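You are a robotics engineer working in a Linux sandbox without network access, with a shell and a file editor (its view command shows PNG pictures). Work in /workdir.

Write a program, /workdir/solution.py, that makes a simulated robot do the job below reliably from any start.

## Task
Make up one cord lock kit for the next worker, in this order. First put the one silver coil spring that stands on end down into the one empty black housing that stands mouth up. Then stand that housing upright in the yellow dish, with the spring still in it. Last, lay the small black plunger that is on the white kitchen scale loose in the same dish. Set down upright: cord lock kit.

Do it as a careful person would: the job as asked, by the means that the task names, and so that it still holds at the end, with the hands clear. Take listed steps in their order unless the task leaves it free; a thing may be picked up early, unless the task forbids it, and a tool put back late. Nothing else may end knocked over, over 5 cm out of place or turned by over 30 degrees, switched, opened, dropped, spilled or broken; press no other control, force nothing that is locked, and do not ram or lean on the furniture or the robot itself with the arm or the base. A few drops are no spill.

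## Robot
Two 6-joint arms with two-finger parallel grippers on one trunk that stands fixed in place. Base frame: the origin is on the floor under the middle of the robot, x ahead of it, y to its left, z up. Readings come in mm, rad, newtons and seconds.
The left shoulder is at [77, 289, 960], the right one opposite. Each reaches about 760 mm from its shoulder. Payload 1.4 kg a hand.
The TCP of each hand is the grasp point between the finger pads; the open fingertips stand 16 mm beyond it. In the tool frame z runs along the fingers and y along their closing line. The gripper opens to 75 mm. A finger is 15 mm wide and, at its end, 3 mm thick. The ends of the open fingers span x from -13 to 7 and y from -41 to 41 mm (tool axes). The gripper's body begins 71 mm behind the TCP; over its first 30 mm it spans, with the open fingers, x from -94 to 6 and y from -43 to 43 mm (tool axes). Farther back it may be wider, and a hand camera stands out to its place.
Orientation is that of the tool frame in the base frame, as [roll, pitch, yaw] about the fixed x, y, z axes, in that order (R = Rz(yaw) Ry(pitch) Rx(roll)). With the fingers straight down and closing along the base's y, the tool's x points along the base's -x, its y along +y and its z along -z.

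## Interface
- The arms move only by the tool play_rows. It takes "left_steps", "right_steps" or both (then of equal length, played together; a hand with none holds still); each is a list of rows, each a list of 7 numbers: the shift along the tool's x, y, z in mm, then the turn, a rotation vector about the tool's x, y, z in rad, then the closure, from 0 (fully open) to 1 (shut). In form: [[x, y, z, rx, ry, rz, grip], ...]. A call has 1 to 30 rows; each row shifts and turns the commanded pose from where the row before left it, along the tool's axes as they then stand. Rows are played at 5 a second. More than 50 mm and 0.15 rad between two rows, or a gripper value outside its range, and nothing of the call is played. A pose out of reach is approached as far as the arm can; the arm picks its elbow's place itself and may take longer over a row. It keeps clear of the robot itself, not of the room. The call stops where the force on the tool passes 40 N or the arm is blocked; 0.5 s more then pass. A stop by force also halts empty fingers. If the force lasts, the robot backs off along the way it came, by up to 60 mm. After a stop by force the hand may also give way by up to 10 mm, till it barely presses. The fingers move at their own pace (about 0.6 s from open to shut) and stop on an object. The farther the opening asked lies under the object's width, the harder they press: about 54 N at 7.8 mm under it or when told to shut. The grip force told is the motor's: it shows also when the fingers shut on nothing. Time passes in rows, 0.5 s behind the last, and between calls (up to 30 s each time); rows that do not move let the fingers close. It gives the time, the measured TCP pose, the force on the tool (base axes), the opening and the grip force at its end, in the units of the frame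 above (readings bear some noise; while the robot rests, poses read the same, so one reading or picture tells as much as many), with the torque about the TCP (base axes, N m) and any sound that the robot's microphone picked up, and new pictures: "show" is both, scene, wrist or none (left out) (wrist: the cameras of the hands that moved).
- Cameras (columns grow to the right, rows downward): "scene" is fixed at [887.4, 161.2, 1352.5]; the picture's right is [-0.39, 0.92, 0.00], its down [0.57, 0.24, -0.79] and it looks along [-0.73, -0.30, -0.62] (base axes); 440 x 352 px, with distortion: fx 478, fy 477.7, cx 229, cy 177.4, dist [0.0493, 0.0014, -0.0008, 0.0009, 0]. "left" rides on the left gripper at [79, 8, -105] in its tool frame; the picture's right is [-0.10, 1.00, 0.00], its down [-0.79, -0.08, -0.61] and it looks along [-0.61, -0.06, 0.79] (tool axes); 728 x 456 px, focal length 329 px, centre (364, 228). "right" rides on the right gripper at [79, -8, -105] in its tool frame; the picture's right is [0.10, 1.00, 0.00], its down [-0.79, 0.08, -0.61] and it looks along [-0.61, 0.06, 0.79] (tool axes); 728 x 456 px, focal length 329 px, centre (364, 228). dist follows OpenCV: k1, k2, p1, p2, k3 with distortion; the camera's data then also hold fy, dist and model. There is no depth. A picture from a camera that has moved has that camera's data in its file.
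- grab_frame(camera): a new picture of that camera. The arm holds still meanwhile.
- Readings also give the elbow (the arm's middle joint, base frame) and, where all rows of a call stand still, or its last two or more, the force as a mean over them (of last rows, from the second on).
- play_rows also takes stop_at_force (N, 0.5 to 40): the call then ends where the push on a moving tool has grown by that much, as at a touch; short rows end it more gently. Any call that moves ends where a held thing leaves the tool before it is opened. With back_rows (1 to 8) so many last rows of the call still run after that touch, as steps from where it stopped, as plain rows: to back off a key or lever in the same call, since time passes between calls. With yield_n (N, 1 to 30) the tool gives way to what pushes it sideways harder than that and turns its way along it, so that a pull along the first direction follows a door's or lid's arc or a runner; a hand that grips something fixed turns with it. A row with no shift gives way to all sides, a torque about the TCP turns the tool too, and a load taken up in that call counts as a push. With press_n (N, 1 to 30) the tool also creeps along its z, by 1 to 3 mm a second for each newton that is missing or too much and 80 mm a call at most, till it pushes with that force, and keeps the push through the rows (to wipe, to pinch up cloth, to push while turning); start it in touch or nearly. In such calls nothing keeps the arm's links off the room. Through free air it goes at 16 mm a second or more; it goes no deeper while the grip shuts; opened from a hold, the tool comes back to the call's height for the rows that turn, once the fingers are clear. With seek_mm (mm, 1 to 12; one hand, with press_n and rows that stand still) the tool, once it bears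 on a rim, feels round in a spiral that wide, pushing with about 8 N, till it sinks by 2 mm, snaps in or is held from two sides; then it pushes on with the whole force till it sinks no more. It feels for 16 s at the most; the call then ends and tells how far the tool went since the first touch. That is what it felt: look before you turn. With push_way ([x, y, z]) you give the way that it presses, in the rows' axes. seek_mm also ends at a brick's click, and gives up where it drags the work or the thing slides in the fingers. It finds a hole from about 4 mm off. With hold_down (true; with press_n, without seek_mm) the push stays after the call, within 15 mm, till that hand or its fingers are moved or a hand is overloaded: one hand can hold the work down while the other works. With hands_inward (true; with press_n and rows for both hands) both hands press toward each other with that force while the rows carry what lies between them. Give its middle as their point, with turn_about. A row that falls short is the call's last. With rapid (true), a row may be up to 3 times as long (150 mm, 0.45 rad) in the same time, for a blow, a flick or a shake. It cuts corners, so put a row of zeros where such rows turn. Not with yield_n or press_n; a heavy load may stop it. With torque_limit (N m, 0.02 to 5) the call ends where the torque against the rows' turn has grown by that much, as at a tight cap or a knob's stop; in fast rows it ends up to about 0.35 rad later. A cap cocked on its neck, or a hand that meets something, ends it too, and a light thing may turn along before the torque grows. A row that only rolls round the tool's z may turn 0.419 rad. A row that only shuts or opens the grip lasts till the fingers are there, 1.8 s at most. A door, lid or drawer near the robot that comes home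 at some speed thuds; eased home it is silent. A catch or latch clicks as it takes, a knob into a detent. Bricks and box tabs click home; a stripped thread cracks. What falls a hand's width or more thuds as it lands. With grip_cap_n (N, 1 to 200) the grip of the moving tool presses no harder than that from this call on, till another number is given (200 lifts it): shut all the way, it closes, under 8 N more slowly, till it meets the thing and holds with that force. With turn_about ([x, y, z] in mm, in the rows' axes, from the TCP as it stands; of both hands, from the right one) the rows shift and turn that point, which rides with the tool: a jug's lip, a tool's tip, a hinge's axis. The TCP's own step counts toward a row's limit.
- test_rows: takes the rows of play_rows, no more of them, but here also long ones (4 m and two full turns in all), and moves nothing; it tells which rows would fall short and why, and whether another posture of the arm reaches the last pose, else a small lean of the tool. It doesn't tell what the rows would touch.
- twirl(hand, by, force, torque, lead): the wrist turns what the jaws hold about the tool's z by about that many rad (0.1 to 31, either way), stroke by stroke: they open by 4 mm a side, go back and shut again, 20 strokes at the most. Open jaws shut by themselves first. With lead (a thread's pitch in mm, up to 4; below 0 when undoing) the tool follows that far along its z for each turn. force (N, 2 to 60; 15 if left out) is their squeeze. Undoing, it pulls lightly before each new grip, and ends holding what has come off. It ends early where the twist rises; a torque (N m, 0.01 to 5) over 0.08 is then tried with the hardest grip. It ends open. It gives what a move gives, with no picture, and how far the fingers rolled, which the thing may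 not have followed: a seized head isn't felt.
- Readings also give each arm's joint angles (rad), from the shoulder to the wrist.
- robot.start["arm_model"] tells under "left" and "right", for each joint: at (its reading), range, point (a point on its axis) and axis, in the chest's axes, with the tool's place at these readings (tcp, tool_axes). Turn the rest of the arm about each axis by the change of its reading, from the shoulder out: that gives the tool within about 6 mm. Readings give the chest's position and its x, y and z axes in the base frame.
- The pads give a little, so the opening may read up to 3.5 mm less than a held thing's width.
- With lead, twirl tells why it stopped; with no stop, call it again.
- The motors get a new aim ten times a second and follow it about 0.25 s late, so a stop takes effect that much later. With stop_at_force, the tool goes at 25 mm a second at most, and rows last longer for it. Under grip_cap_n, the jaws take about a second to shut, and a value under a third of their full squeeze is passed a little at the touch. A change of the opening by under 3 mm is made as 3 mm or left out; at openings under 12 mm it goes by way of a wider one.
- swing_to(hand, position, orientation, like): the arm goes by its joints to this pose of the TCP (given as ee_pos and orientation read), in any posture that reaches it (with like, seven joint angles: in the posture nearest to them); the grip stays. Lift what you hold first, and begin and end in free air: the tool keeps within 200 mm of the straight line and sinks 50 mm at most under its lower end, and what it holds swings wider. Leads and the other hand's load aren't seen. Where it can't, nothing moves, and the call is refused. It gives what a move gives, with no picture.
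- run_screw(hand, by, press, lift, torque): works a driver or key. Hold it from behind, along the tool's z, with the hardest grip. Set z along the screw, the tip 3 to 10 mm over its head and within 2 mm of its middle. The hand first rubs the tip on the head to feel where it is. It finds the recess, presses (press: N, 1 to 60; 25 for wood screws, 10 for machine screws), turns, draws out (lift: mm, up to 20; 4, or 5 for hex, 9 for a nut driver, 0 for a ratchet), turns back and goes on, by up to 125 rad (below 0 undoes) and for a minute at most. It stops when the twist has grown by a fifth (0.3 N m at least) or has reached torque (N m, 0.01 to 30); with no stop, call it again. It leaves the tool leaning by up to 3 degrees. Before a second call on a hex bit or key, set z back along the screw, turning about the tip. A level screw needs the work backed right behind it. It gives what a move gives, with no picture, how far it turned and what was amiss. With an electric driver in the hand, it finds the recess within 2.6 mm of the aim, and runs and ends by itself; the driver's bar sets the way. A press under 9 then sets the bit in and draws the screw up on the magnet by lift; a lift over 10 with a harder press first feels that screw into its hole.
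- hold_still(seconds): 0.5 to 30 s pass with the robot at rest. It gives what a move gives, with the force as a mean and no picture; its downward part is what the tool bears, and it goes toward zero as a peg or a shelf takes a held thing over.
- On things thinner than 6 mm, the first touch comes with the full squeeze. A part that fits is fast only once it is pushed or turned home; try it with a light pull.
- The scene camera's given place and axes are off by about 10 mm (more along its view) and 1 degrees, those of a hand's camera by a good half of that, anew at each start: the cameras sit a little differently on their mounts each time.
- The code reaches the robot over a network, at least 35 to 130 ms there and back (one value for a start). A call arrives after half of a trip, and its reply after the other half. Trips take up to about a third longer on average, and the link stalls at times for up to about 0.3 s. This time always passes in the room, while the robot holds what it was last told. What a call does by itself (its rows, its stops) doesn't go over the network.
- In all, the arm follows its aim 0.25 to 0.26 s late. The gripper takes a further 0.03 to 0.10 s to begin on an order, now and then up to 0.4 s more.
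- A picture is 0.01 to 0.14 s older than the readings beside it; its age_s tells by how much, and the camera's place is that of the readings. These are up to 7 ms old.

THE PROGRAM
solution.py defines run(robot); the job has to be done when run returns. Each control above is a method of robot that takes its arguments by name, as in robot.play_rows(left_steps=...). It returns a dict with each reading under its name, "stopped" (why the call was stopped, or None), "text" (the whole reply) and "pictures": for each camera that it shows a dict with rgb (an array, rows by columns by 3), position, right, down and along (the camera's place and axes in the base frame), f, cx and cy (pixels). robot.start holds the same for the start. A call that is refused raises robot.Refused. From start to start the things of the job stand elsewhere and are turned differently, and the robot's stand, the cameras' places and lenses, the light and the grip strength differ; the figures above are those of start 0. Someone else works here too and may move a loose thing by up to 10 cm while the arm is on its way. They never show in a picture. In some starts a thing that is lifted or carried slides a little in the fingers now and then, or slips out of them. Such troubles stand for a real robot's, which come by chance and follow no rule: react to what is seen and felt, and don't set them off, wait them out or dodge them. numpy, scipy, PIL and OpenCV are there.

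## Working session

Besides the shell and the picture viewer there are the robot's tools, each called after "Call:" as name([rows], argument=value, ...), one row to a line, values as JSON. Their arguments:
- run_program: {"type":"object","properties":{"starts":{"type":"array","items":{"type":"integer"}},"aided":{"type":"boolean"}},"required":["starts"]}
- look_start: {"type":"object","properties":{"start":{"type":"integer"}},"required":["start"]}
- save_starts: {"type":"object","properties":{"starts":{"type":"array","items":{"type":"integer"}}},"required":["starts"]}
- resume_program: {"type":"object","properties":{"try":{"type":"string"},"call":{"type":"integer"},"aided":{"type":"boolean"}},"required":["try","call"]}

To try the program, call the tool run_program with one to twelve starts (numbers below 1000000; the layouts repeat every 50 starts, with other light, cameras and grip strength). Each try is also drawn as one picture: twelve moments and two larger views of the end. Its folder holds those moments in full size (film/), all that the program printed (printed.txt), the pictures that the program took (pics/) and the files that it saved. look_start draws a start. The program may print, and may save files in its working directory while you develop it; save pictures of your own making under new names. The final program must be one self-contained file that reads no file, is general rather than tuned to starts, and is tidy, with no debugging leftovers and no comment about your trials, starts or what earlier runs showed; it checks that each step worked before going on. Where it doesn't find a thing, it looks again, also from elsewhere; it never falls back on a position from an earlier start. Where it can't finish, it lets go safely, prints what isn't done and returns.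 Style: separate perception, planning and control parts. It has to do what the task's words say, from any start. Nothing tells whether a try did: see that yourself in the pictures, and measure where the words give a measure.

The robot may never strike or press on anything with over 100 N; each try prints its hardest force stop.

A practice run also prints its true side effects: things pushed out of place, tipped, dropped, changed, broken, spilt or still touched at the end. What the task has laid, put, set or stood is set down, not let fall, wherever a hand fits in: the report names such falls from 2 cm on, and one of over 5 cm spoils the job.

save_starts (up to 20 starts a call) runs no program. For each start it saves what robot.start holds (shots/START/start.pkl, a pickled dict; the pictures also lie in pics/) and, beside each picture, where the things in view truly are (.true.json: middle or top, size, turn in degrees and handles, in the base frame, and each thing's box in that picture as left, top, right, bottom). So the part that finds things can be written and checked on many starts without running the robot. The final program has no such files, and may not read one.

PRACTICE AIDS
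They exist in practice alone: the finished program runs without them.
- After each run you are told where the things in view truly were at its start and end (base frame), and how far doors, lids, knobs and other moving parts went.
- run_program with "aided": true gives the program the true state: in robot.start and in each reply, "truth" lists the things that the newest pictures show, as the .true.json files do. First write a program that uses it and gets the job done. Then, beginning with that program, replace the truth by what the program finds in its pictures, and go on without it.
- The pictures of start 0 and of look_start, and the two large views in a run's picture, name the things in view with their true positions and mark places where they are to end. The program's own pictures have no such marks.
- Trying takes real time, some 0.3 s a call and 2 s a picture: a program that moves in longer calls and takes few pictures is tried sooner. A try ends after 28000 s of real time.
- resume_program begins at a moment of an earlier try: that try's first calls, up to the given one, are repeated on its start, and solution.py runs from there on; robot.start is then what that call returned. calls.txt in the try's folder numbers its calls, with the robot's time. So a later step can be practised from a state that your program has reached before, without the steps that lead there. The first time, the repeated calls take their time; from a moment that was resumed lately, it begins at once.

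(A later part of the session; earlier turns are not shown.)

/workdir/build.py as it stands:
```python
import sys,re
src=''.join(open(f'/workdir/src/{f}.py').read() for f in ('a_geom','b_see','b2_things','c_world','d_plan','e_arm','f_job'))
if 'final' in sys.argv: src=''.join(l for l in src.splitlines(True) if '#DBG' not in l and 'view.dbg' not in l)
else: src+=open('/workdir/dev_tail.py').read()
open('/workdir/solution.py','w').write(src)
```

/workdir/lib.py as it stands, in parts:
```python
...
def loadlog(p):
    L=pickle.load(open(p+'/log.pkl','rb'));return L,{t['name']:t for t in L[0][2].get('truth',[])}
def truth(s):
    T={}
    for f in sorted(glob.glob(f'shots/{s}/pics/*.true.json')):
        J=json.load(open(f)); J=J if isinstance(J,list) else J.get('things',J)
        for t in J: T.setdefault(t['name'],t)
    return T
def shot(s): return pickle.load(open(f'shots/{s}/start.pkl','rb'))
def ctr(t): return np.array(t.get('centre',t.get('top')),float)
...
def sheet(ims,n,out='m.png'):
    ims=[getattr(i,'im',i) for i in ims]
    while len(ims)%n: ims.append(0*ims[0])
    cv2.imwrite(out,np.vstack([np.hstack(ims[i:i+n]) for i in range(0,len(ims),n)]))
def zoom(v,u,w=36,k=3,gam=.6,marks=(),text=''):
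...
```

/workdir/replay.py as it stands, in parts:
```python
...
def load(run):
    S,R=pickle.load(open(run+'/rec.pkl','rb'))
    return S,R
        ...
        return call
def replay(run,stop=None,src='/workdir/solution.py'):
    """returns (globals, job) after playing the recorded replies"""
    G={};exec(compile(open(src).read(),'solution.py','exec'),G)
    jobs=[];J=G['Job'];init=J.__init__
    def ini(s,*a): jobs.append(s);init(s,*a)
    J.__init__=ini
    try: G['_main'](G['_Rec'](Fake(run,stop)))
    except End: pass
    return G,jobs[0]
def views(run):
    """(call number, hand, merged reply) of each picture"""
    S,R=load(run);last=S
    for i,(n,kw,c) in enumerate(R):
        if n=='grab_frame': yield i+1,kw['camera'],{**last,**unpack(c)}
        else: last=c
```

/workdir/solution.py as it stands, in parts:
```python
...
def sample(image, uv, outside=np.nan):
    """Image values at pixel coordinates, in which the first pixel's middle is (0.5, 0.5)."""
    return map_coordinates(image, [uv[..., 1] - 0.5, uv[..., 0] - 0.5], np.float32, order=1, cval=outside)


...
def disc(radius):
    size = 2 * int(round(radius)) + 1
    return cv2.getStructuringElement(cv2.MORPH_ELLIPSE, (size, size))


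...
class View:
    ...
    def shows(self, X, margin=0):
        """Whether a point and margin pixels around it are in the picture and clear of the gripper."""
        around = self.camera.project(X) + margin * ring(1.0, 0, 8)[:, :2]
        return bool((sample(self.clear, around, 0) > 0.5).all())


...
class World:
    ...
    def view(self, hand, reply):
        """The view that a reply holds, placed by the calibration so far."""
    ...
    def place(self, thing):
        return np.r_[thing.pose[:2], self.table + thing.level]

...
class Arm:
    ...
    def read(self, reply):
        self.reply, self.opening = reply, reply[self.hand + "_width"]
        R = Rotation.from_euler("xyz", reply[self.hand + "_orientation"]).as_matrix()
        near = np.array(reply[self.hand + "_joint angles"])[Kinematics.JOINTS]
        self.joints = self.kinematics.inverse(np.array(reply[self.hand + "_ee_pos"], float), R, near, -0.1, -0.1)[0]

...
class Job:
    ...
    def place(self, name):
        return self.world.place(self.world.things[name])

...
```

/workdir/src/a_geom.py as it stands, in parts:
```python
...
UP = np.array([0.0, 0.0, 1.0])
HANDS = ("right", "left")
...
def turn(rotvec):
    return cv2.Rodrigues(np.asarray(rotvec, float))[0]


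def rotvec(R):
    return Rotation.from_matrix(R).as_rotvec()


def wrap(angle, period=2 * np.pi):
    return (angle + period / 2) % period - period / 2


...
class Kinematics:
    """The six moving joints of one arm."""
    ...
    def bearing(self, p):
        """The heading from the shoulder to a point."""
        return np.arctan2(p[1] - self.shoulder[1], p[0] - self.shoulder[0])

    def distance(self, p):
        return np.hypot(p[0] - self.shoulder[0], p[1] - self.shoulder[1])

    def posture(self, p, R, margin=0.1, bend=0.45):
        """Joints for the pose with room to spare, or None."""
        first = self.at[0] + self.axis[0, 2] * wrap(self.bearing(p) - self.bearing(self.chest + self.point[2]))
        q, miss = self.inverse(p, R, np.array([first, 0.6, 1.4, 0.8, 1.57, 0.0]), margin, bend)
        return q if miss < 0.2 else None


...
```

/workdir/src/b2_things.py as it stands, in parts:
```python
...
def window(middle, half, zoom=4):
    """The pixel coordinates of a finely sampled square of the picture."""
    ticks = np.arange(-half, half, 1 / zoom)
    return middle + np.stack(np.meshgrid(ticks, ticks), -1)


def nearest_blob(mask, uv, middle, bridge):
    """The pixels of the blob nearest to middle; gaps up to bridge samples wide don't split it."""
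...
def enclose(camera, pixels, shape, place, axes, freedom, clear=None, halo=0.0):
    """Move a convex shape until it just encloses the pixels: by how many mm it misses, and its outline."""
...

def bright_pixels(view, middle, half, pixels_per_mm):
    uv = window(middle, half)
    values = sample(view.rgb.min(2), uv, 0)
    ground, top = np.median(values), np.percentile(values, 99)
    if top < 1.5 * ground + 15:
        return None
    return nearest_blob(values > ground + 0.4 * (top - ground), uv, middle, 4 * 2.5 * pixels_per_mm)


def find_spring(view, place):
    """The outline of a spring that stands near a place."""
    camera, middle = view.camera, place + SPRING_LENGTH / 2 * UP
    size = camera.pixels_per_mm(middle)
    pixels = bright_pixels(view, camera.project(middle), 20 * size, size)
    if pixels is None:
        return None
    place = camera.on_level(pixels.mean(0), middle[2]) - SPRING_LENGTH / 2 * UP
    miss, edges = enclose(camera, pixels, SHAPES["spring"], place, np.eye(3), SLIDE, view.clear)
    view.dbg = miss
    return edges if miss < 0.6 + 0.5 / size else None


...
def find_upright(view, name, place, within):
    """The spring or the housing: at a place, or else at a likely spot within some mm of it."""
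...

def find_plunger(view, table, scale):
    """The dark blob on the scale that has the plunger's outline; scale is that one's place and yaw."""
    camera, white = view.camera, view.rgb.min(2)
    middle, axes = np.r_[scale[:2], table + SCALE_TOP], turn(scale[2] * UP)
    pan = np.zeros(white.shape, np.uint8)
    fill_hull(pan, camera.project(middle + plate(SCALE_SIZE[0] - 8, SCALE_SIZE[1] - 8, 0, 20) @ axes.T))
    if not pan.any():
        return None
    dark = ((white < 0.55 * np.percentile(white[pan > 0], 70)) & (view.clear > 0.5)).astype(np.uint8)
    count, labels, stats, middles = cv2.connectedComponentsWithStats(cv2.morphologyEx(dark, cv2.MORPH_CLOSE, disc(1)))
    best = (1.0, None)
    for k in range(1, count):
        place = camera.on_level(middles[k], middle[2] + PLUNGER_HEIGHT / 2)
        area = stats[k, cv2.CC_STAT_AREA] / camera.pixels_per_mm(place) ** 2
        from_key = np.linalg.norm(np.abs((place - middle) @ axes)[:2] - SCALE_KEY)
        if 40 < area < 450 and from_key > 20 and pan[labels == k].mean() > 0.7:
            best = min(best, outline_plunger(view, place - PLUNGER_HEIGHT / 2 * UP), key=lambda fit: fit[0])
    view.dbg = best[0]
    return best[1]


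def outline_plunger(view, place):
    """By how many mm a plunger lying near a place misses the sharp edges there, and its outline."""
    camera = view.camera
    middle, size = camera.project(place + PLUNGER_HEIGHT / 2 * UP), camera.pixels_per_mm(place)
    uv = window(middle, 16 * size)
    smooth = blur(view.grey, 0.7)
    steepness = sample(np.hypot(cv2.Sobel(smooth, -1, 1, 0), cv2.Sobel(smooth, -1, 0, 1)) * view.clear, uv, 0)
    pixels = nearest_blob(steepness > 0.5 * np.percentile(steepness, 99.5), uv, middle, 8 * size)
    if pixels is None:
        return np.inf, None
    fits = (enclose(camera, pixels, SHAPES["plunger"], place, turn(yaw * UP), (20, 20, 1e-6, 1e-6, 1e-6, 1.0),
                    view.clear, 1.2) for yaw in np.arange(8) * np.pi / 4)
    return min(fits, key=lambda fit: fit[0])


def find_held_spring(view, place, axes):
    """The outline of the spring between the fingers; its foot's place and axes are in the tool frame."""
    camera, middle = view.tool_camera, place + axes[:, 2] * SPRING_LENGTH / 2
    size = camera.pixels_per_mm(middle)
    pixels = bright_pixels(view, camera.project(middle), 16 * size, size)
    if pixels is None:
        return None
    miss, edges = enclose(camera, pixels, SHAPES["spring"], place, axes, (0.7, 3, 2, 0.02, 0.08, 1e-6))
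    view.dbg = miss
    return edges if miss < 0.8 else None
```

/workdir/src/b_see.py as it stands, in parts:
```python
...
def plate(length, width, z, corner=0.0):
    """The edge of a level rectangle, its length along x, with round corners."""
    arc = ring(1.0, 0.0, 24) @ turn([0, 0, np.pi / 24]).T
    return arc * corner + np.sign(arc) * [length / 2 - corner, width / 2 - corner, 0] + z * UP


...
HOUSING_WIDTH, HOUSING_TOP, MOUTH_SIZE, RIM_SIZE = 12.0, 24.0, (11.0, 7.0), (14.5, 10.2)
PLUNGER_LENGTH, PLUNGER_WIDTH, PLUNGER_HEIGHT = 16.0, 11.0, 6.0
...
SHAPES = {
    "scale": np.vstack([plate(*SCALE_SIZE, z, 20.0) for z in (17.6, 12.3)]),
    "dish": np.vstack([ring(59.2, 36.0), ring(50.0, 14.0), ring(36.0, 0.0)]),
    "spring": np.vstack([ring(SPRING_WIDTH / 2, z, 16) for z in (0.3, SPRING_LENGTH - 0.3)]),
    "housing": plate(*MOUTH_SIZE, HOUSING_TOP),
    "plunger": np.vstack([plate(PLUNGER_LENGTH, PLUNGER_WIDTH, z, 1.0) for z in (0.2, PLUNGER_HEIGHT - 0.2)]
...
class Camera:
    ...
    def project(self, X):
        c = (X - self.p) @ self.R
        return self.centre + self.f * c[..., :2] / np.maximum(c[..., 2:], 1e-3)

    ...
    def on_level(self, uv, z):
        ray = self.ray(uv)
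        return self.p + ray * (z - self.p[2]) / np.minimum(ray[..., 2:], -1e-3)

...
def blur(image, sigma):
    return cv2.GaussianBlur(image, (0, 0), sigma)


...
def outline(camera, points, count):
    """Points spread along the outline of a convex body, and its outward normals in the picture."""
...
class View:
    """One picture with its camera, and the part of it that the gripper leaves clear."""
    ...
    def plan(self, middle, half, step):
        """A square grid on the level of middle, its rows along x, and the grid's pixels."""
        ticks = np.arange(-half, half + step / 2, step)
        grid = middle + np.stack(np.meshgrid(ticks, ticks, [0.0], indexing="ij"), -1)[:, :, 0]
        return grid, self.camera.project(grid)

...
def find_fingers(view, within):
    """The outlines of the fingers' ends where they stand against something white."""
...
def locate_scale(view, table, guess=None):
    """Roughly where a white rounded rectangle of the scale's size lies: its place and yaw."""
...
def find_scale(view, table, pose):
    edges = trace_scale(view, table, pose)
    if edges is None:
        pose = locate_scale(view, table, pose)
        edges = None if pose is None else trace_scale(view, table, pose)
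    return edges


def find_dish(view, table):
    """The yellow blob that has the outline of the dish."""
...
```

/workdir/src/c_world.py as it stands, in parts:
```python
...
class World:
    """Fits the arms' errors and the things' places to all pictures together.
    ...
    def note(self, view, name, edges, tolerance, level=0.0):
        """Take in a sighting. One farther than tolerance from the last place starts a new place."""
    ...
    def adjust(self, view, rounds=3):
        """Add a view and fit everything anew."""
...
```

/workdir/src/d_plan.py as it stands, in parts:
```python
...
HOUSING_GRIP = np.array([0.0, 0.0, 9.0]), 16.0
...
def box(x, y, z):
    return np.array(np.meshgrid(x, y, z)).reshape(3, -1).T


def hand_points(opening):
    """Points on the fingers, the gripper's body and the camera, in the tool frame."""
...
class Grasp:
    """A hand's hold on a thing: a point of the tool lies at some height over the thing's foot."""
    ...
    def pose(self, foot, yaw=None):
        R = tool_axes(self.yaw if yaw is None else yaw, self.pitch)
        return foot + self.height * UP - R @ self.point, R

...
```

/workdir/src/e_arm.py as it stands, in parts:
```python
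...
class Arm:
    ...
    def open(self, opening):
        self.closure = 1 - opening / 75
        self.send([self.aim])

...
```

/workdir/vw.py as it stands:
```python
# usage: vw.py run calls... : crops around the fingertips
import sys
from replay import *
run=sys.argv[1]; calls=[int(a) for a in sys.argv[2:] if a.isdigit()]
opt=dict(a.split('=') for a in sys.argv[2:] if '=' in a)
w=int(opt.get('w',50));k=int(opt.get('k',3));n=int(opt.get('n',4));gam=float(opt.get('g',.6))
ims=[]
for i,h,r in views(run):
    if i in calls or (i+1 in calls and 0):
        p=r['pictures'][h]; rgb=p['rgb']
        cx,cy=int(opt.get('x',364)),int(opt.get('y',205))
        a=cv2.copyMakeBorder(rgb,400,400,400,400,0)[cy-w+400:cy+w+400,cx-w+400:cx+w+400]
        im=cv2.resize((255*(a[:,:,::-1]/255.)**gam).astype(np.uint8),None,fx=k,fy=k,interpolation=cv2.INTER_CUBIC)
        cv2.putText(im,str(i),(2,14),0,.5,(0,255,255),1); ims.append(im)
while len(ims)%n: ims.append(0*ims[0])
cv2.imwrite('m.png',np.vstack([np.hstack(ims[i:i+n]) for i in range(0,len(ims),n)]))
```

View /workdir/m1.png

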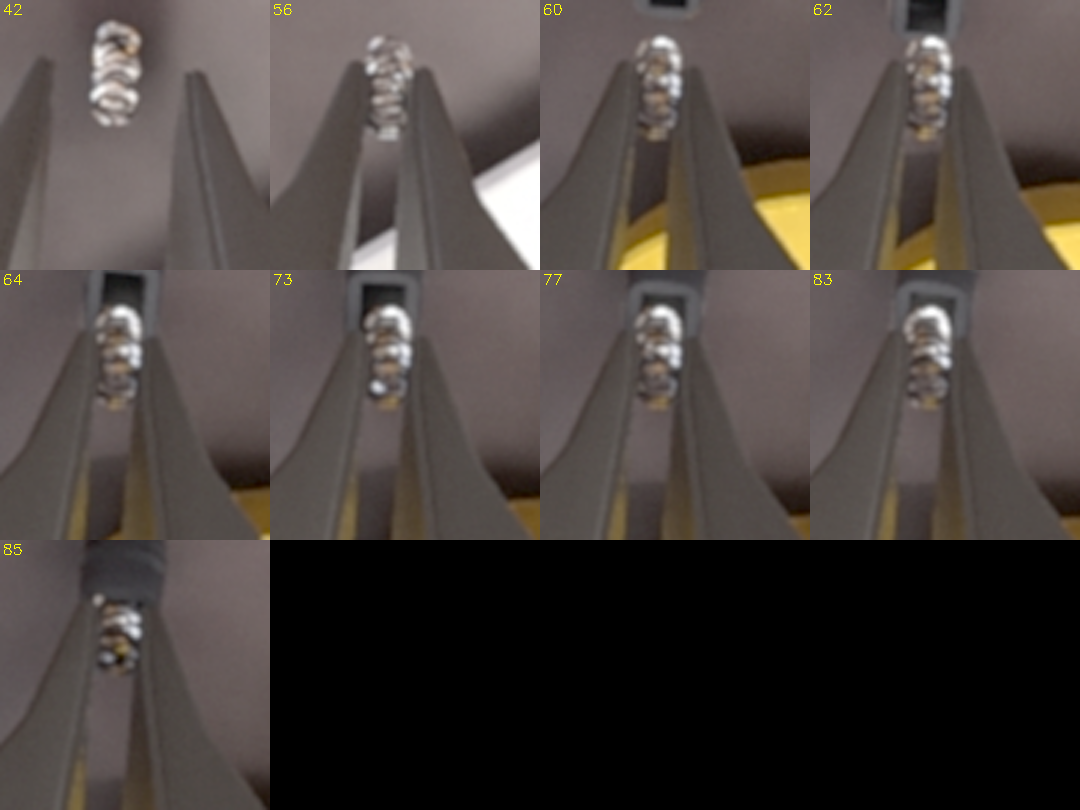

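```bash
cd /workdir && cat > t10.py <<'EOF'
from lib import *
from replay import views,load
for run in ('runs/008_start0','runs/008_start18'):
    S,R_=load(run)
    w=World(S)
    out=[]
    def rel(r,h):
        R=Rotation.from_euler('xyz',r[h+'_orientation']).as_matrix();p=np.array(r[h+'_ee_pos'])
        c=View(r['pictures'][h]).camera
        return np.r_[R.T@(c.p-p)-w.mounts[h][0],rotvec(R.T@c.R@w.mounts[h][1].T)*1e3]
    print('start',rel(S,'right'),w.mounts['right'][0])
    for i,h,r in views(run): out.append(rel(r,h))
    out=np.array(out);print(out.mean(0),out.std(0));print(out[-14:])
    print(S['right_ee_pos'],S['right_orientation'],S['right_joint angles'],S['arm_model']['right']['at'],S['arm_model']['right']['tcp'])
EOF
python t10.py
```

```text
start [ 0.39  0.08  0.46  0.69 -0.8   0.1 ] [  78.21   -9.03 -104.87]
[ 0.58 -0.07  0.28  0.69  0.16  0.17] [0.88 0.33 0.19 1.07 1.02 0.64]
[[-0.44  0.23  0.44 -0.3   0.5  -0.18]
 [-0.3   0.51  0.31 -1.   -0.23  0.72]
 [-0.43  0.39  0.19  0.53  1.67  1.18]
 [-0.43  0.39  0.19  0.53  1.67  1.18]
 [-0.36  0.2   0.23 -0.32  0.9  -0.24]
 [-0.28  0.33  0.33  0.33  0.46  0.13]
 [-0.4   0.29  0.33 -0.11  0.35 -0.18]
 [-0.63  0.52  0.19  0.39  1.9   0.77]
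 [-0.59  0.3   0.42 -0.44  2.07  0.18]
 [-0.53  0.26  0.3  -1.12  1.44 -0.23]
 [-0.36  0.25  0.3  -1.14  1.28  1.43]
 [-0.58  0.34  0.25  0.7   0.32 -0.01]
 [-0.3   0.36  0.1  -1.1   1.55 -0.71]
 [-0.25  0.23  0.19 -0.79  1.44 -1.04]]
[324.6, -224.0, 973.7] [3.133, 0.003, -3.141] [0.237, 0.168, 0.0, 1.669, 1.3, 1.564, 0.237] [0.23771, 0.16808, 0.0, 1.66801, 1.29992, 1.56399, 0.23736] [324.4, -224.1, 13.5]
start [-0.11  0.22 -0.21  0.49  0.1  -0.4 ] [  78.01   -7.47 -104.26]
[ 0.1  -0.72 -0.29  0.99 -1.05 -0.66] [0.3  0.52 0.24 0.73 0.91 0.84]
[[-0.07 -0.88 -0.62  2.   -0.44 -1.4 ]
 [ 0.31 -1.55 -0.51  1.77 -0.56 -1.32]
 [-0.06 -0.18 -0.61  0.82 -1.39 -1.04]
 [ 0.05 -0.62 -0.25  0.71 -0.5  -0.98]
 [ 0.42 -1.27 -0.16 -0.01 -2.09 -0.93]
 [ 0.11  0.04 -0.64  0.35 -0.26 -0.36]
 [-0.46 -0.02 -0.28  1.62 -0.96  0.6 ]
 [-0.4  -0.94 -0.26  1.13 -3.45 -1.81]
 [-0.18 -0.83 -0.32  0.1  -0.09 -0.88]
 [ 0.17 -0.39 -0.41  0.44 -1.1  -0.44]
 [-0.08 -0.26 -0.37  2.01 -0.73 -0.48]
 [-0.11 -0.32 -0.23  1.47 -0.77 -0.28]
 [ 0.01 -0.32 -0.33  0.49  0.62 -1.24]
 [ 0.   -0.53 -0.31  0.76 -1.06 -2.84]]
[290.7, -163.5, 1007.1] [3.138, -0.002, 3.14] [0.459, 0.136, 0.0, 1.573, 1.433, 1.567, 0.461] [0.45972, 0.13683, 0.0, 1.57202, 1.43326, 1.56713, 0.46094] [290.7, -163.3, 47.1]
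```

```bash
cd /workdir && cat > t11.py <<'EOF'
from lib import *
for s in range(35):
    T=truth(s);S=shot(s);K={h:Kinematics(S,h) for h in HANDS}
    def g(k): return next((t for n,t in T.items() if k(n)),None)
    sp=T.get('coil spring');ho=T.get('cord lock housing with spring');pl=T.get('cord lock plunger');di=g(lambda n:'yellow' in n)
    if s==0: print(list(T))
    o='%2d'%s
    for n,t in (('S',sp),('H',ho),('P',pl),('D',di)):
        if t is None: o+=' %s ---/---'%n;continue
        o+=' %s %3.0f/%3.0f'%(n,K['right'].distance(ctr(t)),K['left'].distance(ctr(t)))
        if n in 'HP': o+=' (%3.0f/%3.0f)'%tuple(np.degrees(wrap(np.radians(t['yaw'])-K[h].bearing(ctr(t)),np.pi)) for h in HANDS)
    if sp and ho: o+=' SH %3.0f'%np.linalg.norm(ctr(sp)-ctr(ho))
    if di and ho: o+=' HD %3.0f'%np.linalg.norm(ctr(di)-ctr(ho))
    print(o, 'z%.0f'%K['right'].shoulder[2])
EOF
python t11.py
```

```text
['coil spring', 'housing pocket', 'cord lock housing with spring', 'yellow dish', 'cord lock plunger', 'kitchen scale', 'kitchen scale tare button', 'yellow parts dish', 'green drinking bottle', 'hand brush']
 0 S 429/431 H 388/562 (-46/ 30) P 530/412 ( 42/-60) D 480/627 SH 143 HD  99 z919
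 1 S 415/665 H 399/505 ( 30/-68) P 561/480 ( 49/-61) D 522/607 SH 163 HD 140 z919
 2 S 412/453 H 559/446 ( -6/ 66) P 644/362 ( 34/-80) D 765/613 SH 150 HD 220 z919
 3 S 427/650 H 419/585 ( 23/-85) P 465/466 ( 50/-50) D 636/746 SH  68 HD 225 z919
 4 S 322/451 H 414/449 ( 80/-12) P 565/331 ( 33/-68) D 673/584 SH  93 HD 264 z919
 5 S 446/478 H 475/390 ( 83/ -9) P 621/312 ( 30/-79) D 694/578 SH  96 HD 250 z919
 6 S 462/504 H 350/536 (-54/ 29) P 531/371 ( 38/-61) D 649/664 SH 124 HD 300 z919
 7 S 408/544 H 390/472 ( 14/-78) P 590/379 ( 37/-70) D 688/667 SH  73 HD 312 z919
 8 S 317/539 H 421/605 ( 46/-65) P 473/458 ( 49/-51) D 644/754 SH 112 HD 227 z919
 9 S 384/512 H 438/570 (-61/ 11) P 635/510 ( 49/-69) D 716/745 SH  72 HD 281 z919
10 S 283/527 H 490/367 ( 62/-31) P 578/360 ( 36/-69) D 496/578 SH 258 HD 214 z919
11 S 388/440 H 558/525 ( 54/-59) P 641/455 ( 43/-73) D 636/612 SH 179 HD  97 z919
12 S 380/590 H 397/545 (-70/  8) P 450/408 ( 43/-49) D 522/643 SH  54 HD 137 z919
13 S 301/562 H 273/511 ( -4/-89) P 474/376 ( 39/-52) D 394/614 SH  57 HD 148 z919
14 S 419/615 H 453/530 ( 29/-76) P 654/532 ( 50/-70) D 713/734 SH 107 HD 275 z919
15 S 484/366 H 536/407 (-18/ 59) P 537/563 (-31/ 35) D 326/555 SH  63 HD 275 z919
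16 S 408/556 H 572/593 ( 61/-57) P 642/517 ( 49/-70) D 695/723 SH 166 HD 144 z919
17 S 423/539 H 440/520 ( 70/-34) P 616/419 ( 40/-72) D 761/707 SH  29 HD 324 z919
18 S 348/535 H 417/470 ( 43/-52) P 525/351 ( 36/-61) D 579/616 SH 100 HD 191 z919
19 S 344/659 H 465/486 (-49/ 30) P 567/488 ( 49/-62) D 632/702 SH 248 HD 231 z919
20 S 379/483 H 387/418 (-55/ 41) P 553/402 ( 41/-63) D 601/625 SH  66 HD 266 z919
21 S 306/578 H 301/527 (-67/ 22) P 461/399 ( 42/-50) D 615/679 SH  52 HD 318 z919
22 S 482/623 H 424/531 (-58/ 19) P 612/539 ( 53/-65) D 649/716 SH  97 HD 244 z919
23 S 354/518 H 478/407 ( 15/-80) P 583/369 ( 36/-69) D 531/521 SH 172 HD 118 z919
24 S 378/532 H 404/605 ( 33/-77) P 539/406 ( 41/-61) D 613/662 SH  73 HD 214 z919
25 S 414/418 H 388/544 (-31/ 47) P 485/379 ( 39/-54) D 518/585 SH 131 HD 130 z919
26 S 231/533 H 327/576 ( 15/-87) P 482/381 ( 39/-53) D 529/603 SH 103 HD 206 z919
27 S 411/587 H 492/527 ( 44/-64) P 646/578 ( 55/-67) D 642/786 SH 121 HD 261 z919
28 S 292/469 H 524/391 ( 16/-83) P 573/327 ( 32/-69) D 453/545 SH 242 HD 186 z919
29 S 229/591 H 402/546 (-84/ -7) P 488/392 ( 41/-54) D 611/678 SH 188 HD 215 z919
30 S 412/437 H 499/392 ( 29/-67) P 640/454 ( 43/-73) D 588/576 SH 100 HD 188 z919
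31 S 340/611 H 354/565 ( 76/-26) P 523/435 ( 45/-58) D 671/667 SH  54 HD 318 z919
32 S 295/539 H 413/439 ( 25/-65) P 539/454 ( 47/-60) D 465/580 SH 156 HD 143 z919
33 S 462/477 H 331/437 ( 32/-46) P 525/352 ( 36/-61) D 436/590 SH 137 HD 178 z919
34 S 345/513 H 299/566 ( 48/-51) P 450/408 ( 43/-49) D 603/705 SH  74 HD 305 z919
```

```bash
cd /workdir && rm -f m.png; python vw.py runs/008_start18 34 36 38 42 45 w=50 k=2 n=5 g=0.8
```

```text
(no output)
```

View /workdir/m.png

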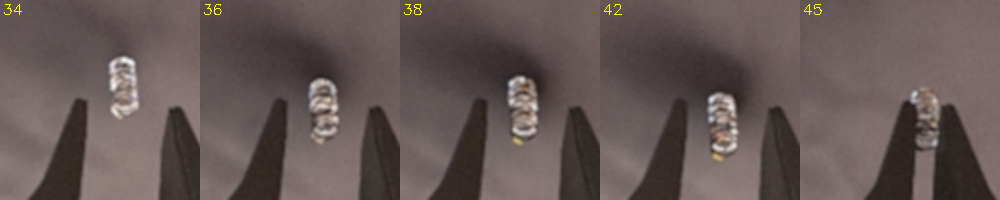

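```bash
cd /workdir && cat > t12.py <<'EOF'
from lib import *
S=shot(9);K=Kinematics(S,'right')
print(K.range, K.point, K.axis)
for bend in (0.45,0.3,0.2,0.0):
    o=[]
    for pitch in (0,10,20,30,40,45,50,55):
        g=Grasp('right',HOUSING_GRIP,0,np.radians(pitch),25)
        lo,hi=400,800
        while hi-lo>1:
            m=(lo+hi)/2
            p,R=g.pose(np.r_[K.shoulder[:2]+[m,0],757])
            if K.posture(p,R,0.05,bend) is None: hi=m
            else: lo=m
        low=(p+hand_points(25)@R.T)[-12:,2].min()-750
        o.append('%d:%d(cam %d)'%(pitch,lo,low))
    print(bend,*o)
EOF
python t12.py; python - <<'EOF'
import pickle
S=pickle.load(open('/workdir/shots/9/start.pkl','rb'))
print(S.keys()); print(S['text'][:1500])
EOF
```

```text
[[-2.58  3.02]
 [-1.54  2.06]
 [ 0.03  3.05]
 [-1.54  1.54]
 [ 0.03  3.11]
 [-2.06  2.06]] [[  60.  -300.   -40.9]
 [  78.3 -292.     0. ]
 [  90.7 -286.7  263.7]
 [ 320.8 -187.2  291. ]
 [ 357.1 -171.5  217. ]
 [ 320.7 -187.   181.7]] [[ 0.    0.    1.  ]
 [-0.4   0.92  0.  ]
 [-0.4   0.92  0.  ]
 [-0.4   0.92  0.  ]
 [-0.92 -0.4   0.  ]
 [-0.    0.01 -1.  ]]
0.45 0:475(cam 129) 10:518(cam 111) 20:563(cam 91) 30:607(cam 69) 40:648(cam 45) 45:667(cam 33) 50:685(cam 21) 55:702(cam 9)
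0.3 0:482(cam 129) 10:525(cam 111) 20:570(cam 91) 30:614(cam 69) 40:656(cam 45) 45:675(cam 33) 50:692(cam 21) 55:709(cam 9)
0.2 0:485(cam 129) 10:529(cam 111) 20:573(cam 91) 30:617(cam 69) 40:659(cam 45) 45:678(cam 33) 50:696(cam 21) 55:712(cam 9)
0.0 0:488(cam 129) 10:532(cam 111) 20:576(cam 91) 30:620(cam 69) 40:661(cam 45) 45:681(cam 33) 50:698(cam 21) 55:714(cam 9)
dict_keys(['stopped', 'text', 'clock', 'left_ee_pos', 'left_orientation', 'left_contact_force', 'left_ft_torque', 'left_width', 'left_finger_force', 'left_joint angles', 'left_elbow', 'right_ee_pos', 'right_orientation', 'right_contact_force', 'right_ft_torque', 'right_width', 'right_finger_force', 'right_joint angles', 'right_elbow', 'chest position', 'chest axes', 'pictures', 'arm_model'])
clock: 0.0
left_ee_pos: [263.3, 78.8, 1007.6]
left_orientation: [-3.136, 0.011, -3.141]
left_contact_force: [-1.2, 0.3, 0.1]
left_ft_torque: [0.03, 0.02, 0.0]
left_width: 74.9
left_finger_force: 0.0
left_joint angles: [0.731, 0.225, 0.0, 1.464, 1.442, 1.574, 0.733]
left_elbow: [119.0, 247.1, 1217.0]
right_ee_pos: [276.3, -186.2, 1010.9]
right_orientation: [3.135, -0.004, -3.141]
right_contact_force: [-0.9, -0.5, 0.4]
right_ft_torque: [-0.03, 0.0, -0.01]
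right_width: 74.9
right_finger_force: 0.1
right_joint angles: [0.408, 0.051, 0.0, 1.651, 1.44, 1.564, 0.408]
right_elbow: [90.9, -287.0, 1224.0]
chest position: [0.0, 0.1, 960.1]
chest axes: [[1.0, 0.0, 0.0], [0.0, 1.0, 0.0], [0.0, 0.0, 1.0]]
```

```bash
cd /workdir && ls runs/008_start0 runs/008_start0/film | head -40; python - <<'EOF'
import cv2,numpy as np,glob
ims=[cv2.imread(glob.glob(f'/workdir/shots/{s}/pics/*scene.png')[0]) for s in (9,14,16,17)]
cv2.imwrite('/workdir/m.png',np.vstack([np.hstack(ims[:2]),np.hstack(ims[2:])]))
EOF
```

```text
runs/008_start0:
calls.txt
dbg.txt
film
film.png
pics
printed.txt
rec.pkl
solution.py

runs/008_start0/film:
00_0s.png
01_8s.png
02_20s.png
03_27s.png
04_39s.png
05_45s.png
06_57s.png
07_63s.png
08_74s.png
09_81s.png
10_92s.png
11_97s.png
```

View /workdir/m.png

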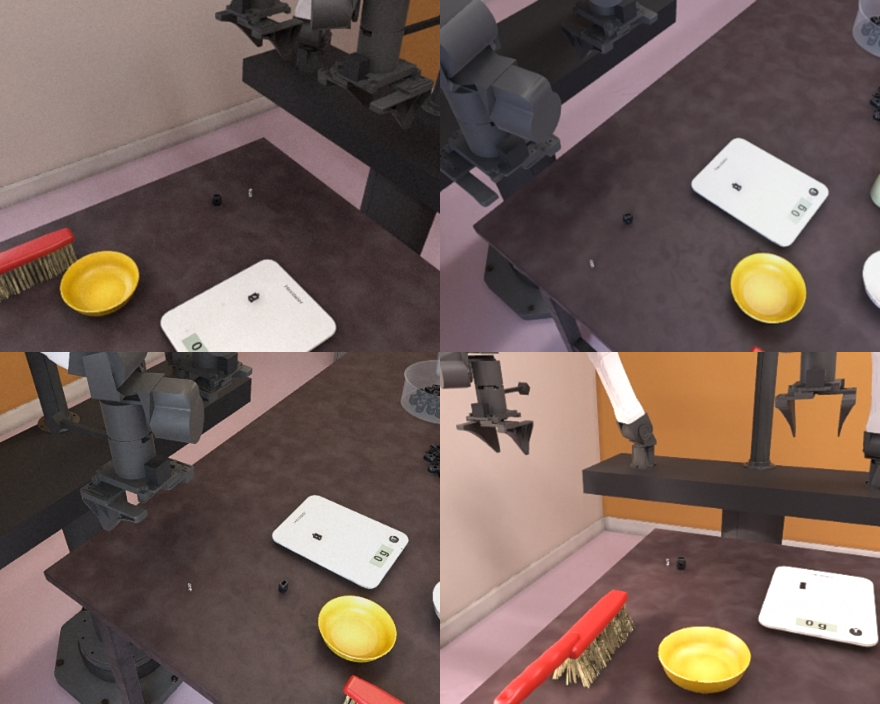

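```bash
cd /workdir && python - <<'EOF'
import re
def sub(f,a,b,n=1):
    s=open(f).read(); assert a in s,(f,a); open(f,'w').write(s.replace(a,b,n))
# --- perception
s=open('src/b2_things.py').read()
a=s.index('def bright_pixels'); b=s.index('def find_spring')
s=s[:a]+'''def glints(view, middle, half, pixels_per_mm):
    """The cluster of thin bright marks nearest to middle, which is how coiled wire shows."""
    uv = window(middle, half)
    marks = sample(cv2.morphologyEx(view.rgb.min(2), cv2.MORPH_TOPHAT, disc(max(2 * pixels_per_mm, 3))), uv, 0)
    ground, top = np.median(marks), np.percentile(marks, 99.3)
    if top < 3 * ground + 15:
        return None
    return nearest_blob(marks > ground + 0.35 * (top - ground), uv, middle, 4 * 2.5 * pixels_per_mm)


'''+s[b:]
s=s.replace('bright_pixels(','glints(')
open('src/b2_things.py','w').write(s)
EOF
cat > t13.py <<'EOF'
from lib import *
from replay import *
import subprocess
subprocess.run(['python','build.py'])
for run,calls in (('runs/008_start18',(24,26,28,30,32,34,36,38,40,42)),('runs/008_start0',(28,30,32,34,36,38,40,42,44,46,48,50,52))):
    G,job=replay(run,src=run+'/solution.py',stop=max(calls))
    w=job.world
    V={i:r for i,h,r in views(run)}
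    for i in calls:
        v=w.view('right',V[i]); v.dbg=None
        e=find_spring(v,job.place('spring'))
        print(i,v.dbg if v.dbg is None else round(v.dbg,2),None if e is None else e.place-job.place('spring'),end=' | ')
    print()
    for i,foot in (((45,[-1.1,0,26.8]),) if '18' in run else [(k,[3.1,0,27.1]) for k in (56,58,60,62,64,73,77,83,85)]):
        v=w.view('right',V[i]); v.dbg=None
        e=find_held_spring(v,np.array(foot),np.diag([-1.,1,-1]))
        print('held',i,v.dbg,None if e is None else (e.place,np.degrees(rotvec(e.axes@np.diag([-1.,1,-1])))))
EOF
python t13.py
```

```text
24 0.2 [ 0.7 -1.3  0.0] | 26 0.28 [ 1.1 -0.8  0.0] | 28 0.23 [-0.6 -0.4  0.0] | 30 0.18 [-0.5  0.9  0.0] | 32 0.24 [-0.3  0.5 -0.0] | 34 0.22 [-0.9  0.8  0.0] | 36 0.27 [-0.7  1.4  0.0] | 38 0.3 [-0.1 -0.5  0.0] | 40 0.34 [-0.3 -0.2 -0.0] | 42 0.33 [-0.7 -0.3 -0.0] | 
held 45 2.2095326368826695 None
28 0.4 [ 0.1 -0.9 -0.0] | 30 0.23 [ 0.0 -0.7  0.0] | 32 0.36 [ 2.1 -0.6 -0.0] | 34 0.43 [-0.0  0.2 -0.0] | 36 0.21 [-0.2 -0.2 -0.0] | 38 0.22 [-0.3 -0.1  0.0] | 40 0.31 [-0.5 -0.1  0.0] | 42 0.24 [-0.8 -0.3  0.0] | 44 0.34 [-0.4  0.2  0.0] | 46 0.22 [0.2 0.5 0.0] | 48 0.3 [-0.1  0.6  0.0] | 50 0.36 [-0.4 -0.1  0.0] | 52 0.3 [-0.5 -0.1  0.0] | 
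held 56 0.257084089870332 (array([ 2.7, -0.2, 25.4]), array([-0.1,  3.4, -0.0]))
held 58 0.48129400062237915 (array([ 2.8,  0.2, 26.2]), array([0.7, 2.2, 0.0]))
held 60 0.28023760913026946 (array([ 2.6,  0.1, 25.9]), array([  0.9, -16.0,  -0.1]))
held 62 0.27992659266862685 (array([ 2.7,  0.1, 25.9]), array([  1.1, -16.0,  -0.1]))
held 64 0.4586724777578884 (array([ 2.7,  0.2, 25.9]), array([  1.8, -18.3,  -0.2]))
held 73 0.45523113827126105 (array([ 2.6,  0.1, 25.8]), array([  1.8, -18.9,  -0.2]))
held 77 0.4505918828948096 (array([ 2.7,  0.2, 25.9]), array([  1.7, -18.1,  -0.2]))
held 83 0.5077762371850404 (array([ 2.6,  0.0, 25.7]), array([  2.1, -18.6,  -0.2]))
held 85 0.4590550878177033 (array([ 1.9, -0.7, 21.8]), array([  2.4, -15.3,  -0.2]))
```

```bash
cd /workdir && python - <<'EOF'
s=open('src/b2_things.py').read()
s=s.replace('''def glints(view, middle, half, pixels_per_mm):
    """The cluster of thin bright marks nearest to middle, which is how coiled wire shows."""
    uv = window(middle, half)
    marks = sample(cv2.morphologyEx(view.rgb.min(2), cv2.MORPH_TOPHAT, disc(max(2 * pixels_per_mm, 3))), uv, 0)
''','''def glints(view, middle, half, pixels_per_mm, held=False):
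    """The cluster of thin bright marks nearest to middle, which is how coiled wire shows."""
    uv, probe = window(middle, half), disc(max(2 * pixels_per_mm, 3))
    if held:
        probe = probe.max(1, keepdims=True)
    marks = sample(cv2.morphologyEx(view.rgb.min(2), cv2.MORPH_TOPHAT, probe), uv, 0)
''').replace("marks > ground + 0.35 * (top - ground)","marks > ground + (0.2 if held else 0.35) * (top - ground)").replace("16 * size, size)\n    if pixels is None:\n        return None\n    miss, edges = enclose(camera, pixels, SHAPES[\"spring\"], place, axes,","16 * size, size, True)\n    if pixels is None:\n        return None\n    miss, edges = enclose(camera, pixels, SHAPES[\"spring\"], place, axes,")
open('src/b2_things.py','w').write(s)
EOF
python t13.py | grep held
```

```text
held 45 0.5986732828159593 (array([-0.6, -0.0, 28.2]), array([2.4, 4.4, 0.0]))
held 56 0.3048740371018125 (array([ 2.8, -0.2, 25.4]), array([ 0.0,  5.6, -0.0]))
held 58 0.3087369994128287 (array([ 2.8,  0.1, 25.9]), array([0.1, 2.1, 0.0]))
held 60 0.3366918223703874 (array([ 2.8,  0.0, 25.9]), array([0.1, 2.3, 0.0]))
held 62 0.4331238733961204 (array([ 3.0, -0.2, 25.7]), array([-1.3,  8.7, -0.0]))
held 64 0.23372875450514574 (array([ 2.7,  0.1, 25.6]), array([ 0.7, -4.4, -0.0]))
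held 73 0.19987786628725995 (array([ 2.7, -0.0, 25.6]), array([ 0.2, -4.8, -0.0]))
held 77 0.41363199449438726 (array([ 4.1,  0.2, 30.2]), array([0.8, 8.8, 0.0]))
held 83 0.5255797452816436 (array([ 4.2,  0.0, 29.7]), array([ 0.0, 14.3,  0.0]))
held 85 0.4379166338785089 (array([ 1.9, -0.7, 21.7]), array([  2.3, -15.1,  -0.2]))
```

```bash
cd /workdir && cat t6.py | head -60; ls runs; cat t9.py
```

```text
exec(open('lib.py').read())
N={'housing':'cord lock housing with spring','spring':'coil spring','plunger':'cord lock plunger','dish':'yellow dish'}
ims=[]
for s in (4,15,17,12,2,9):
    L,T=loadlog(f'runs/005_start{s}');W=World(L[0][2]);out='';t0=time.time()
    rough=locate_scale(View(L[0][2]['pictures']['scene']),750);n=0
    for tag,st,r in L[1:]:
        if not r.get('pictures'): continue
        v=W.view(st['h'],r);v.dbg=0
        if tag=='scale': v.finger_edges=find_fingers(v)
        e=find_scale(v,W.table,W.things['scale'].pose if W.things else rough) if tag in('scale','plunger') else None
        if e: W.note(v,'scale',e,100)
        if tag!='scale':
            th=W.things.get(tag);p=W.place(th) if th else np.r_[ctr(T[N[tag]])[:2],W.table];wi=8 if th else 35
            if tag=='plunger': e=find_plunger(v,W.table,W.things['scale'].pose)
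            if tag=='housing': e=find_housing(v,p,wi)
            if tag=='spring': e=find_spring(v,p,wi)
            if tag=='dish': e=find_dish(v,W.table)
            out+=' %s%s:%s/%.2f'%(st['h'][0],tag[0],'-' if e is None else '%.1f'%np.linalg.norm(e.place[:2]-p[:2]),v.dbg)
            if tag in('plunger','housing','spring') and (e is None or n%7==0):
                ims.append(zoom(v,v.camera.project((p if e is None else e.place)+[0,0,20 if tag!='spring' else 8]),32,3,.6,[] if e is None else [(e.seen,(0,0,255)),(v.camera.project(e.place+e.points@e.axes.T),(0,255,0))],f'{s} {tag} {v.dbg:.2f}'))
            n+=1
            if e: W.note(v,tag,e,20)
        W.adjust(v,3)
    print(s,out,round(time.time()-t0,1))
    print('  table',round(W.table,1),{k:(W.things[k].pose[:2]-ctr(T[N[k]])[:2]).round(1) for k in N if k in W.things},'yaw',[round(np.degrees(wrap(W.things[k].pose[2]-np.radians(T[N[k]]['yaw']),np.pi))) for k in('housing','plunger')],'play',np.array([np.abs(v.play/W.PLAY_SPREAD).max() for v in W.views]).round(0))
sheet(ims[:50],10)
003_start0
004_start0
004_start26
004_start8
005_start12
005_start15
005_start17
005_start2
005_start4
005_start9
006_start0
006_start18
007_start0
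007_start18
008_start0
008_start18
exec(open('lib.py').read())
for s in range(35):
    S=shot(s);T=truth(s);W=World(S);t0=time.time()
    sc=T['kitchen scale'];syaw=np.radians(sc['yaw']-90)
    W.things={'scale':Thing('scale',ctr(sc),syaw),'dish':Thing('dish',ctr(T['yellow dish'])),'spring':Thing('spring',ctr(T['coil spring']))}
    h=T['cord lock housing with spring'];W.things['housing']=Thing('housing',ctr(h),np.radians(h['yaw']))
    W.things['plunger']=Thing('plunger',ctr(sc)+turn(syaw*UP)@[-34,-30,0],syaw,18)
    out='%2d'%s
    try:
        hand=nearest_hand(W,W.place(W.things['spring']),W.place(W.things['housing']));g=plan_spring(W,hand)
        out+=' S %s p%2.0f room %3.0f'%(hand[0],np.degrees(g.pitch),g.room(W,W.place(W.things['spring']),('housing','scale','dish')))
        g,spot,yaw=plan_housing(W);d=W.place(W.things['dish'])+spot+7*UP
        out+=' | H %s p%2.0f off %4.0f room %3.0f %3.0f'%(g.hand[0],np.degrees(g.pitch),np.degrees(g.yaw-W.kinematics[g.hand].bearing(ctr(h))),g.room(W,W.place(W.things['housing']),('scale','dish')),g.room(W,d,('scale','dish'),yaw))
        W.things['housing']=Thing('housing',d,yaw,7)
        g=plan_plunger(W);sp,y=plunger_spot(W,g)
        out+=' | P %s p%2.0f off %4.0f sep %.0f'%(g.hand[0],np.degrees(g.pitch),np.degrees(g.yaw-W.kinematics[g.hand].bearing(W.place(W.things['plunger']))),np.linalg.norm(sp-spot))
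    except Trouble as e: out+=' '+str(e)
    print(out,'%.1fs'%(time.time()-t0))
```

```bash
cd /workdir && python - <<'EOF'
s=open('src/b2_things.py').read()
a=s.index('def find_plunger'); b=s.index('def outline_plunger')
s=s[:a]+'''def dark_marks(view, place, within, avoid):
    """Places of the plunger-sized dark marks near a place, strongest first, but none near those to avoid."""
    step, lift = 1.5, PLUNGER_HEIGHT / 2 * UP
    grid, uv = view.plan(place + lift, within + 20, step)
    values = np.log(sample(view.rgb.max(2), uv, 0) + 8)
    strength = blur(cv2.morphologyEx(values, cv2.MORPH_BLACKHAT, disc(13 / step)), 3.5 / step)
    peaks = (strength == cv2.dilate(strength, disc(9 / step))) & (strength > 0.2) & (sample(view.clear, uv, 0) > 0.5)
    peaks &= np.linalg.norm(grid - place - lift, axis=-1) < within
    for point in avoid:
        peaks &= np.linalg.norm(grid - view.camera.on_level(view.camera.project(point), grid[0, 0, 2]), axis=-1) > 13
    return grid[peaks][np.argsort(-strength[peaks])] - lift


def find_plunger(view, place, within, avoid):
    """The dark mark near a place that best has the plunger's outline."""
    fits = [outline_plunger(view, mark) for mark in dark_marks(view, place, within, avoid)[:4]]
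    miss, edges = min(fits, key=lambda fit: fit[0], default=(np.inf, None))
    view.dbg = miss
    return edges if miss < 1.0 else None


'''+s[b:]
s=s.replace('''def find_plunger(view, place''','''def find_plunger(view, place''')
s+='''

def glint_in_mouth(view, place, yaw):
    """How much brighter than the housing's rim the brightest part of its inside is, as a ratio."""
    axes = turn(yaw * UP)
    inside = np.vstack([plate(MOUTH_SIZE[0] * k - 1.5, MOUTH_SIZE[1] * k - 1.5, HOUSING_TOP, 1.0) for k in (0.55, 0.7, 0.85, 1)])
    inside, rim = (sample(view.grey, view.camera.project(place + points @ axes.T), 0)
                   for points in (inside, plate(MOUTH_SIZE[0] + 1.6, MOUTH_SIZE[1] + 1.6, HOUSING_TOP, 1.0)))
    return np.percentile(inside, 95) / (np.median(rim) + 1)
'''
open('src/b2_things.py','w').write(s)
EOF
cat > t6.py <<'EOF'
from lib import *
N={'housing':'cord lock housing with spring','spring':'coil spring','plunger':'cord lock plunger','dish':'yellow dish'}
ims=[]
for s in (4,15,17,12,2,9):
    L,T=loadlog(f'runs/005_start{s}');W=World(L[0][2]);out='';t0=time.time()
    rough=locate_scale(View(L[0][2]['pictures']['scene']),750);n=0
    for tag,st,r in L[1:]:
        if not r.get('pictures'): continue
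        v=W.view(st['h'],r);v.dbg=0
        if tag=='scale': v.finger_edges=find_fingers(v,40)
        e=find_scale(v,W.table,W.things['scale'].pose if W.things else rough) if tag in('scale','plunger') else None
        if e: W.note(v,'scale',e,100)
        if tag!='scale':
            th=W.things.get(tag);p=W.place(th) if th else np.r_[ctr(T[N[tag]])[:2],W.table]
            if tag=='plunger':
                sc=W.things['scale'];c=W.place(sc)+18*UP
                keys=c+box([-86,86],[-55,55],[0])@turn(sc.pose[2]*UP).T
                e=find_plunger(v,c,100,keys)
            if tag=='housing': e=find_upright(v,tag,p,50)
            if tag=='spring': e=find_upright(v,tag,p,50)
            if tag=='dish': e=find_dish(v,W.table)
            out+=' %s%s:%s/%.2f'%(st['h'][0],tag[0],'-' if e is None else '%.1f'%np.linalg.norm(e.place[:2]-p[:2]),v.dbg)
            if tag=='housing' and e: out+='g%.2f'%glint_in_mouth(v,e.place,e.yaw)
            if tag in('plunger',):
                ims.append(zoom(v,v.camera.project((p if e is None else e.place)+[0,0,3]),32,3,.6,[] if e is None else [(e.seen,(0,0,255)),(v.camera.project(e.place+SHAPES['plunger']@e.axes.T),(0,255,0))],f'{s} {v.dbg:.2f} {0 if e is None else np.degrees(e.yaw)-T[N[tag]]["yaw"]:.0f}'))
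            n+=1
            if e: W.note(v,tag,e,20,18*(tag=='plunger'))
        W.adjust(v,3)
    print(s,out,round(time.time()-t0,1))
    print('  table',round(W.table,1),{k:(W.things[k].pose[:2]-ctr(T[N[k]])[:2]).round(1) for k in N if k in W.things},'yaw',[round(np.degrees(wrap(W.things[k].pose[2]-np.radians(T[N[k]]['yaw']),np.pi))) for k in('housing','plunger')])
sheet(ims[:18],6)
EOF
rm -f m.png; python t6.py
```

```text
4  rp:15.9/0.38 rp:1.0/0.28 rp:2.6/0.26 rp:2.1/0.23 rp:2.1/0.24 rh:12.5/0.82g0.86 rh:1.5/0.59g0.70 rh:0.4/0.89g0.90 rh:1.4/0.66g1.15 rh:6.5/0.79g0.26 rs:9.7/0.25 rs:1.3/0.19 rs:0.7/0.14 rs:0.5/0.18 rs:0.9/0.19 rd:17.0/0.00 rd:1.3/0.00 lp:1.4/0.45 lp:0.7/0.38 lp:1.3/0.37 lp:2.0/0.44 lp:1.3/0.27 lh:4.2/0.69g0.25 lh:3.1/0.76g1.06 lh:1.1/0.84g0.28 lh:1.7/0.77g0.23 lh:4.4/0.81g0.14 ls:2.5/0.21 ls:3.2/0.25 ls:1.4/0.20 ls:2.0/0.21 ls:5.0/0.19 ld:12.3/0.00 ld:4.8/0.00 5.2
  table 750.4 {'housing': array([-1.4, -3.4]), 'spring': array([-0.7, -5.1]), 'plunger': array([-1.1, -2.6]), 'dish': array([-8.5,  0.5])} yaw [-1, -90]
15  rp:11.1/0.42 rp:1.4/0.36 rp:2.4/0.31 rp:2.6/0.27 rp:0.9/0.28 rh:5.4/0.73g0.35 rh:2.6/0.51g1.12 rh:2.0/0.64g0.46 rh:1.5/0.81g0.28 rh:2.1/0.44g0.56 rs:6.3/0.19 rs:1.0/0.20 rs:2.9/0.15 rs:0.7/0.35 rs:0.7/0.37 rd:12.8/0.00 rd:2.3/0.00 lp:1.0/0.42 lp:1.5/0.34 lp:1.0/0.30 lp:0.9/0.35 lp:-/2.53 lh:2.4/0.70g0.65 lh:0.2/0.74g1.17 lh:1.7/0.67g0.64 lh:1.1/0.66g1.21 lh:1.2/0.67g0.38 ls:1.2/0.13 ls:1.2/0.28 ls:1.5/0.18 ls:1.5/0.13 ls:1.4/0.15 ld:3.2/0.00 ld:5.3/0.00 4.9
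  table 748.7 {'housing': array([-11.7,   4.1]), 'spring': array([-12.1,   2.4]), 'plunger': array([-9.1,  2.6]), 'dish': array([-8.7, -0.7])} yaw [0, -89]
17  rh:12.2/0.56g0.67 rh:1.4/0.80g0.63 rh:1.2/0.67g0.78 rh:1.3/0.65g1.21 rh:14.0/0.44g0.69 rs:13.1/0.19 rs:2.5/0.21 rs:0.6/0.26 rs:1.7/0.23 rs:2.3/0.12 lp:20.0/0.48 lp:0.9/0.37 lp:2.0/0.38 lp:2.1/0.35 lp:2.2/0.25 lh:16.2/0.77g0.31 lh:7.6/0.59g1.09 lh:2.9/0.81g0.29 lh:1.7/0.83g0.22 lh:-/0.39 ls:2.3/0.33 ls:1.2/0.20 ls:-/inf ls:2.3/0.27 ls:2.4/0.25 ld:24.0/0.00 4.0
  table 753.3 {'housing': array([-13.5,   3.8]), 'spring': array([-13.8,   4. ]), 'plunger': array([-17.7,   8.1]), 'dish': array([-12.1,  11.7])} yaw [2, -90]
12  rp:10.4/0.44 rp:3.6/0.41 rp:0.6/0.32 rp:-/1.71 rp:2.5/0.26 rh:12.5/0.69g0.76 rh:3.9/0.80g1.03 rh:0.2/0.80g0.93 rh:0.4/0.73g1.11 rh:5.8/0.71g0.44 rs:12.7/0.22 rs:3.4/0.08 rs:0.1/0.20 rs:0.6/0.17 rs:3.2/0.22 rd:14.8/0.00 rd:1.1/0.00 lp:1.4/0.47 lp:0.2/0.39 lp:2.2/0.37 lp:-/1.45 lp:0.9/0.30 lh:2.3/0.52g0.47 lh:2.1/0.83g0.24 lh:3.5/0.72g0.30 lh:2.5/0.56g0.85 lh:3.3/0.54g0.54 ld:7.6/0.00 ld:2.7/0.00 4.3
  table 752.4 {'housing': array([-12.3,   1.7]), 'spring': array([-13.1,   1.3]), 'plunger': array([-9.5,  4.1]), 'dish': array([-13.1,   4.9])} yaw [1, -90]
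2  rh:8.5/0.67g0.37 rh:0.9/0.75g0.31 rh:2.3/0.82g0.24 rh:1.5/0.85g0.27 rh:1.3/0.70g0.39 rs:11.5/0.24 rs:4.1/0.32 rs:1.2/0.22 rs:1.7/0.36 rs:1.1/0.26 lp:6.9/0.47 lp:0.9/0.37 lp:1.0/0.36 lp:1.9/0.39 lp:1.7/0.27 lh:2.7/0.52g0.86 lh:4.5/0.75g0.29 lh:0.5/0.70g0.89 lh:1.2/0.54g0.93 lh:2.7/0.73g0.44 ls:1.9/0.40 ls:3.5/0.21 ls:1.3/0.15 ls:1.7/0.21 ls:3.5/0.15 ld:11.1/0.00 ld:0.6/0.00 3.4
  table 750.6 {'housing': array([ -2.6, -10. ]), 'spring': array([-4.2, -9.4]), 'plunger': array([ 1.6, -8. ]), 'dish': array([-4.7, -9.2])} yaw [-1, 89]
9  rh:6.2/0.47g1.01 rh:1.1/0.61g1.08 rh:1.3/0.63g1.08 rh:1.1/0.78g0.20 rh:9.3/0.38g0.67 rs:4.9/0.42 rs:0.8/0.20 rs:1.9/0.21 rs:1.3/0.32 rs:0.8/0.50 rd:8.3/0.00 lp:14.4/0.48 lp:1.7/0.39 lp:2.0/0.33 lp:2.2/0.43 lp:2.4/0.34 lh:5.8/0.52g0.50 lh:1.9/0.89g0.22 lh:2.1/0.78g0.37 lh:1.9/0.69g0.38 lh:7.5/0.57g0.93 ls:3.6/0.34 ls:0.5/0.38 ls:2.9/0.34 ls:-/inf ls:6.8/0.25 3.3
  table 750.0 {'housing': array([2.3, 3.1]), 'spring': array([-1.4,  6.7]), 'plunger': array([-4.8, 15.1]), 'dish': array([ 0.7, 16.7])} yaw [18, -89]
```

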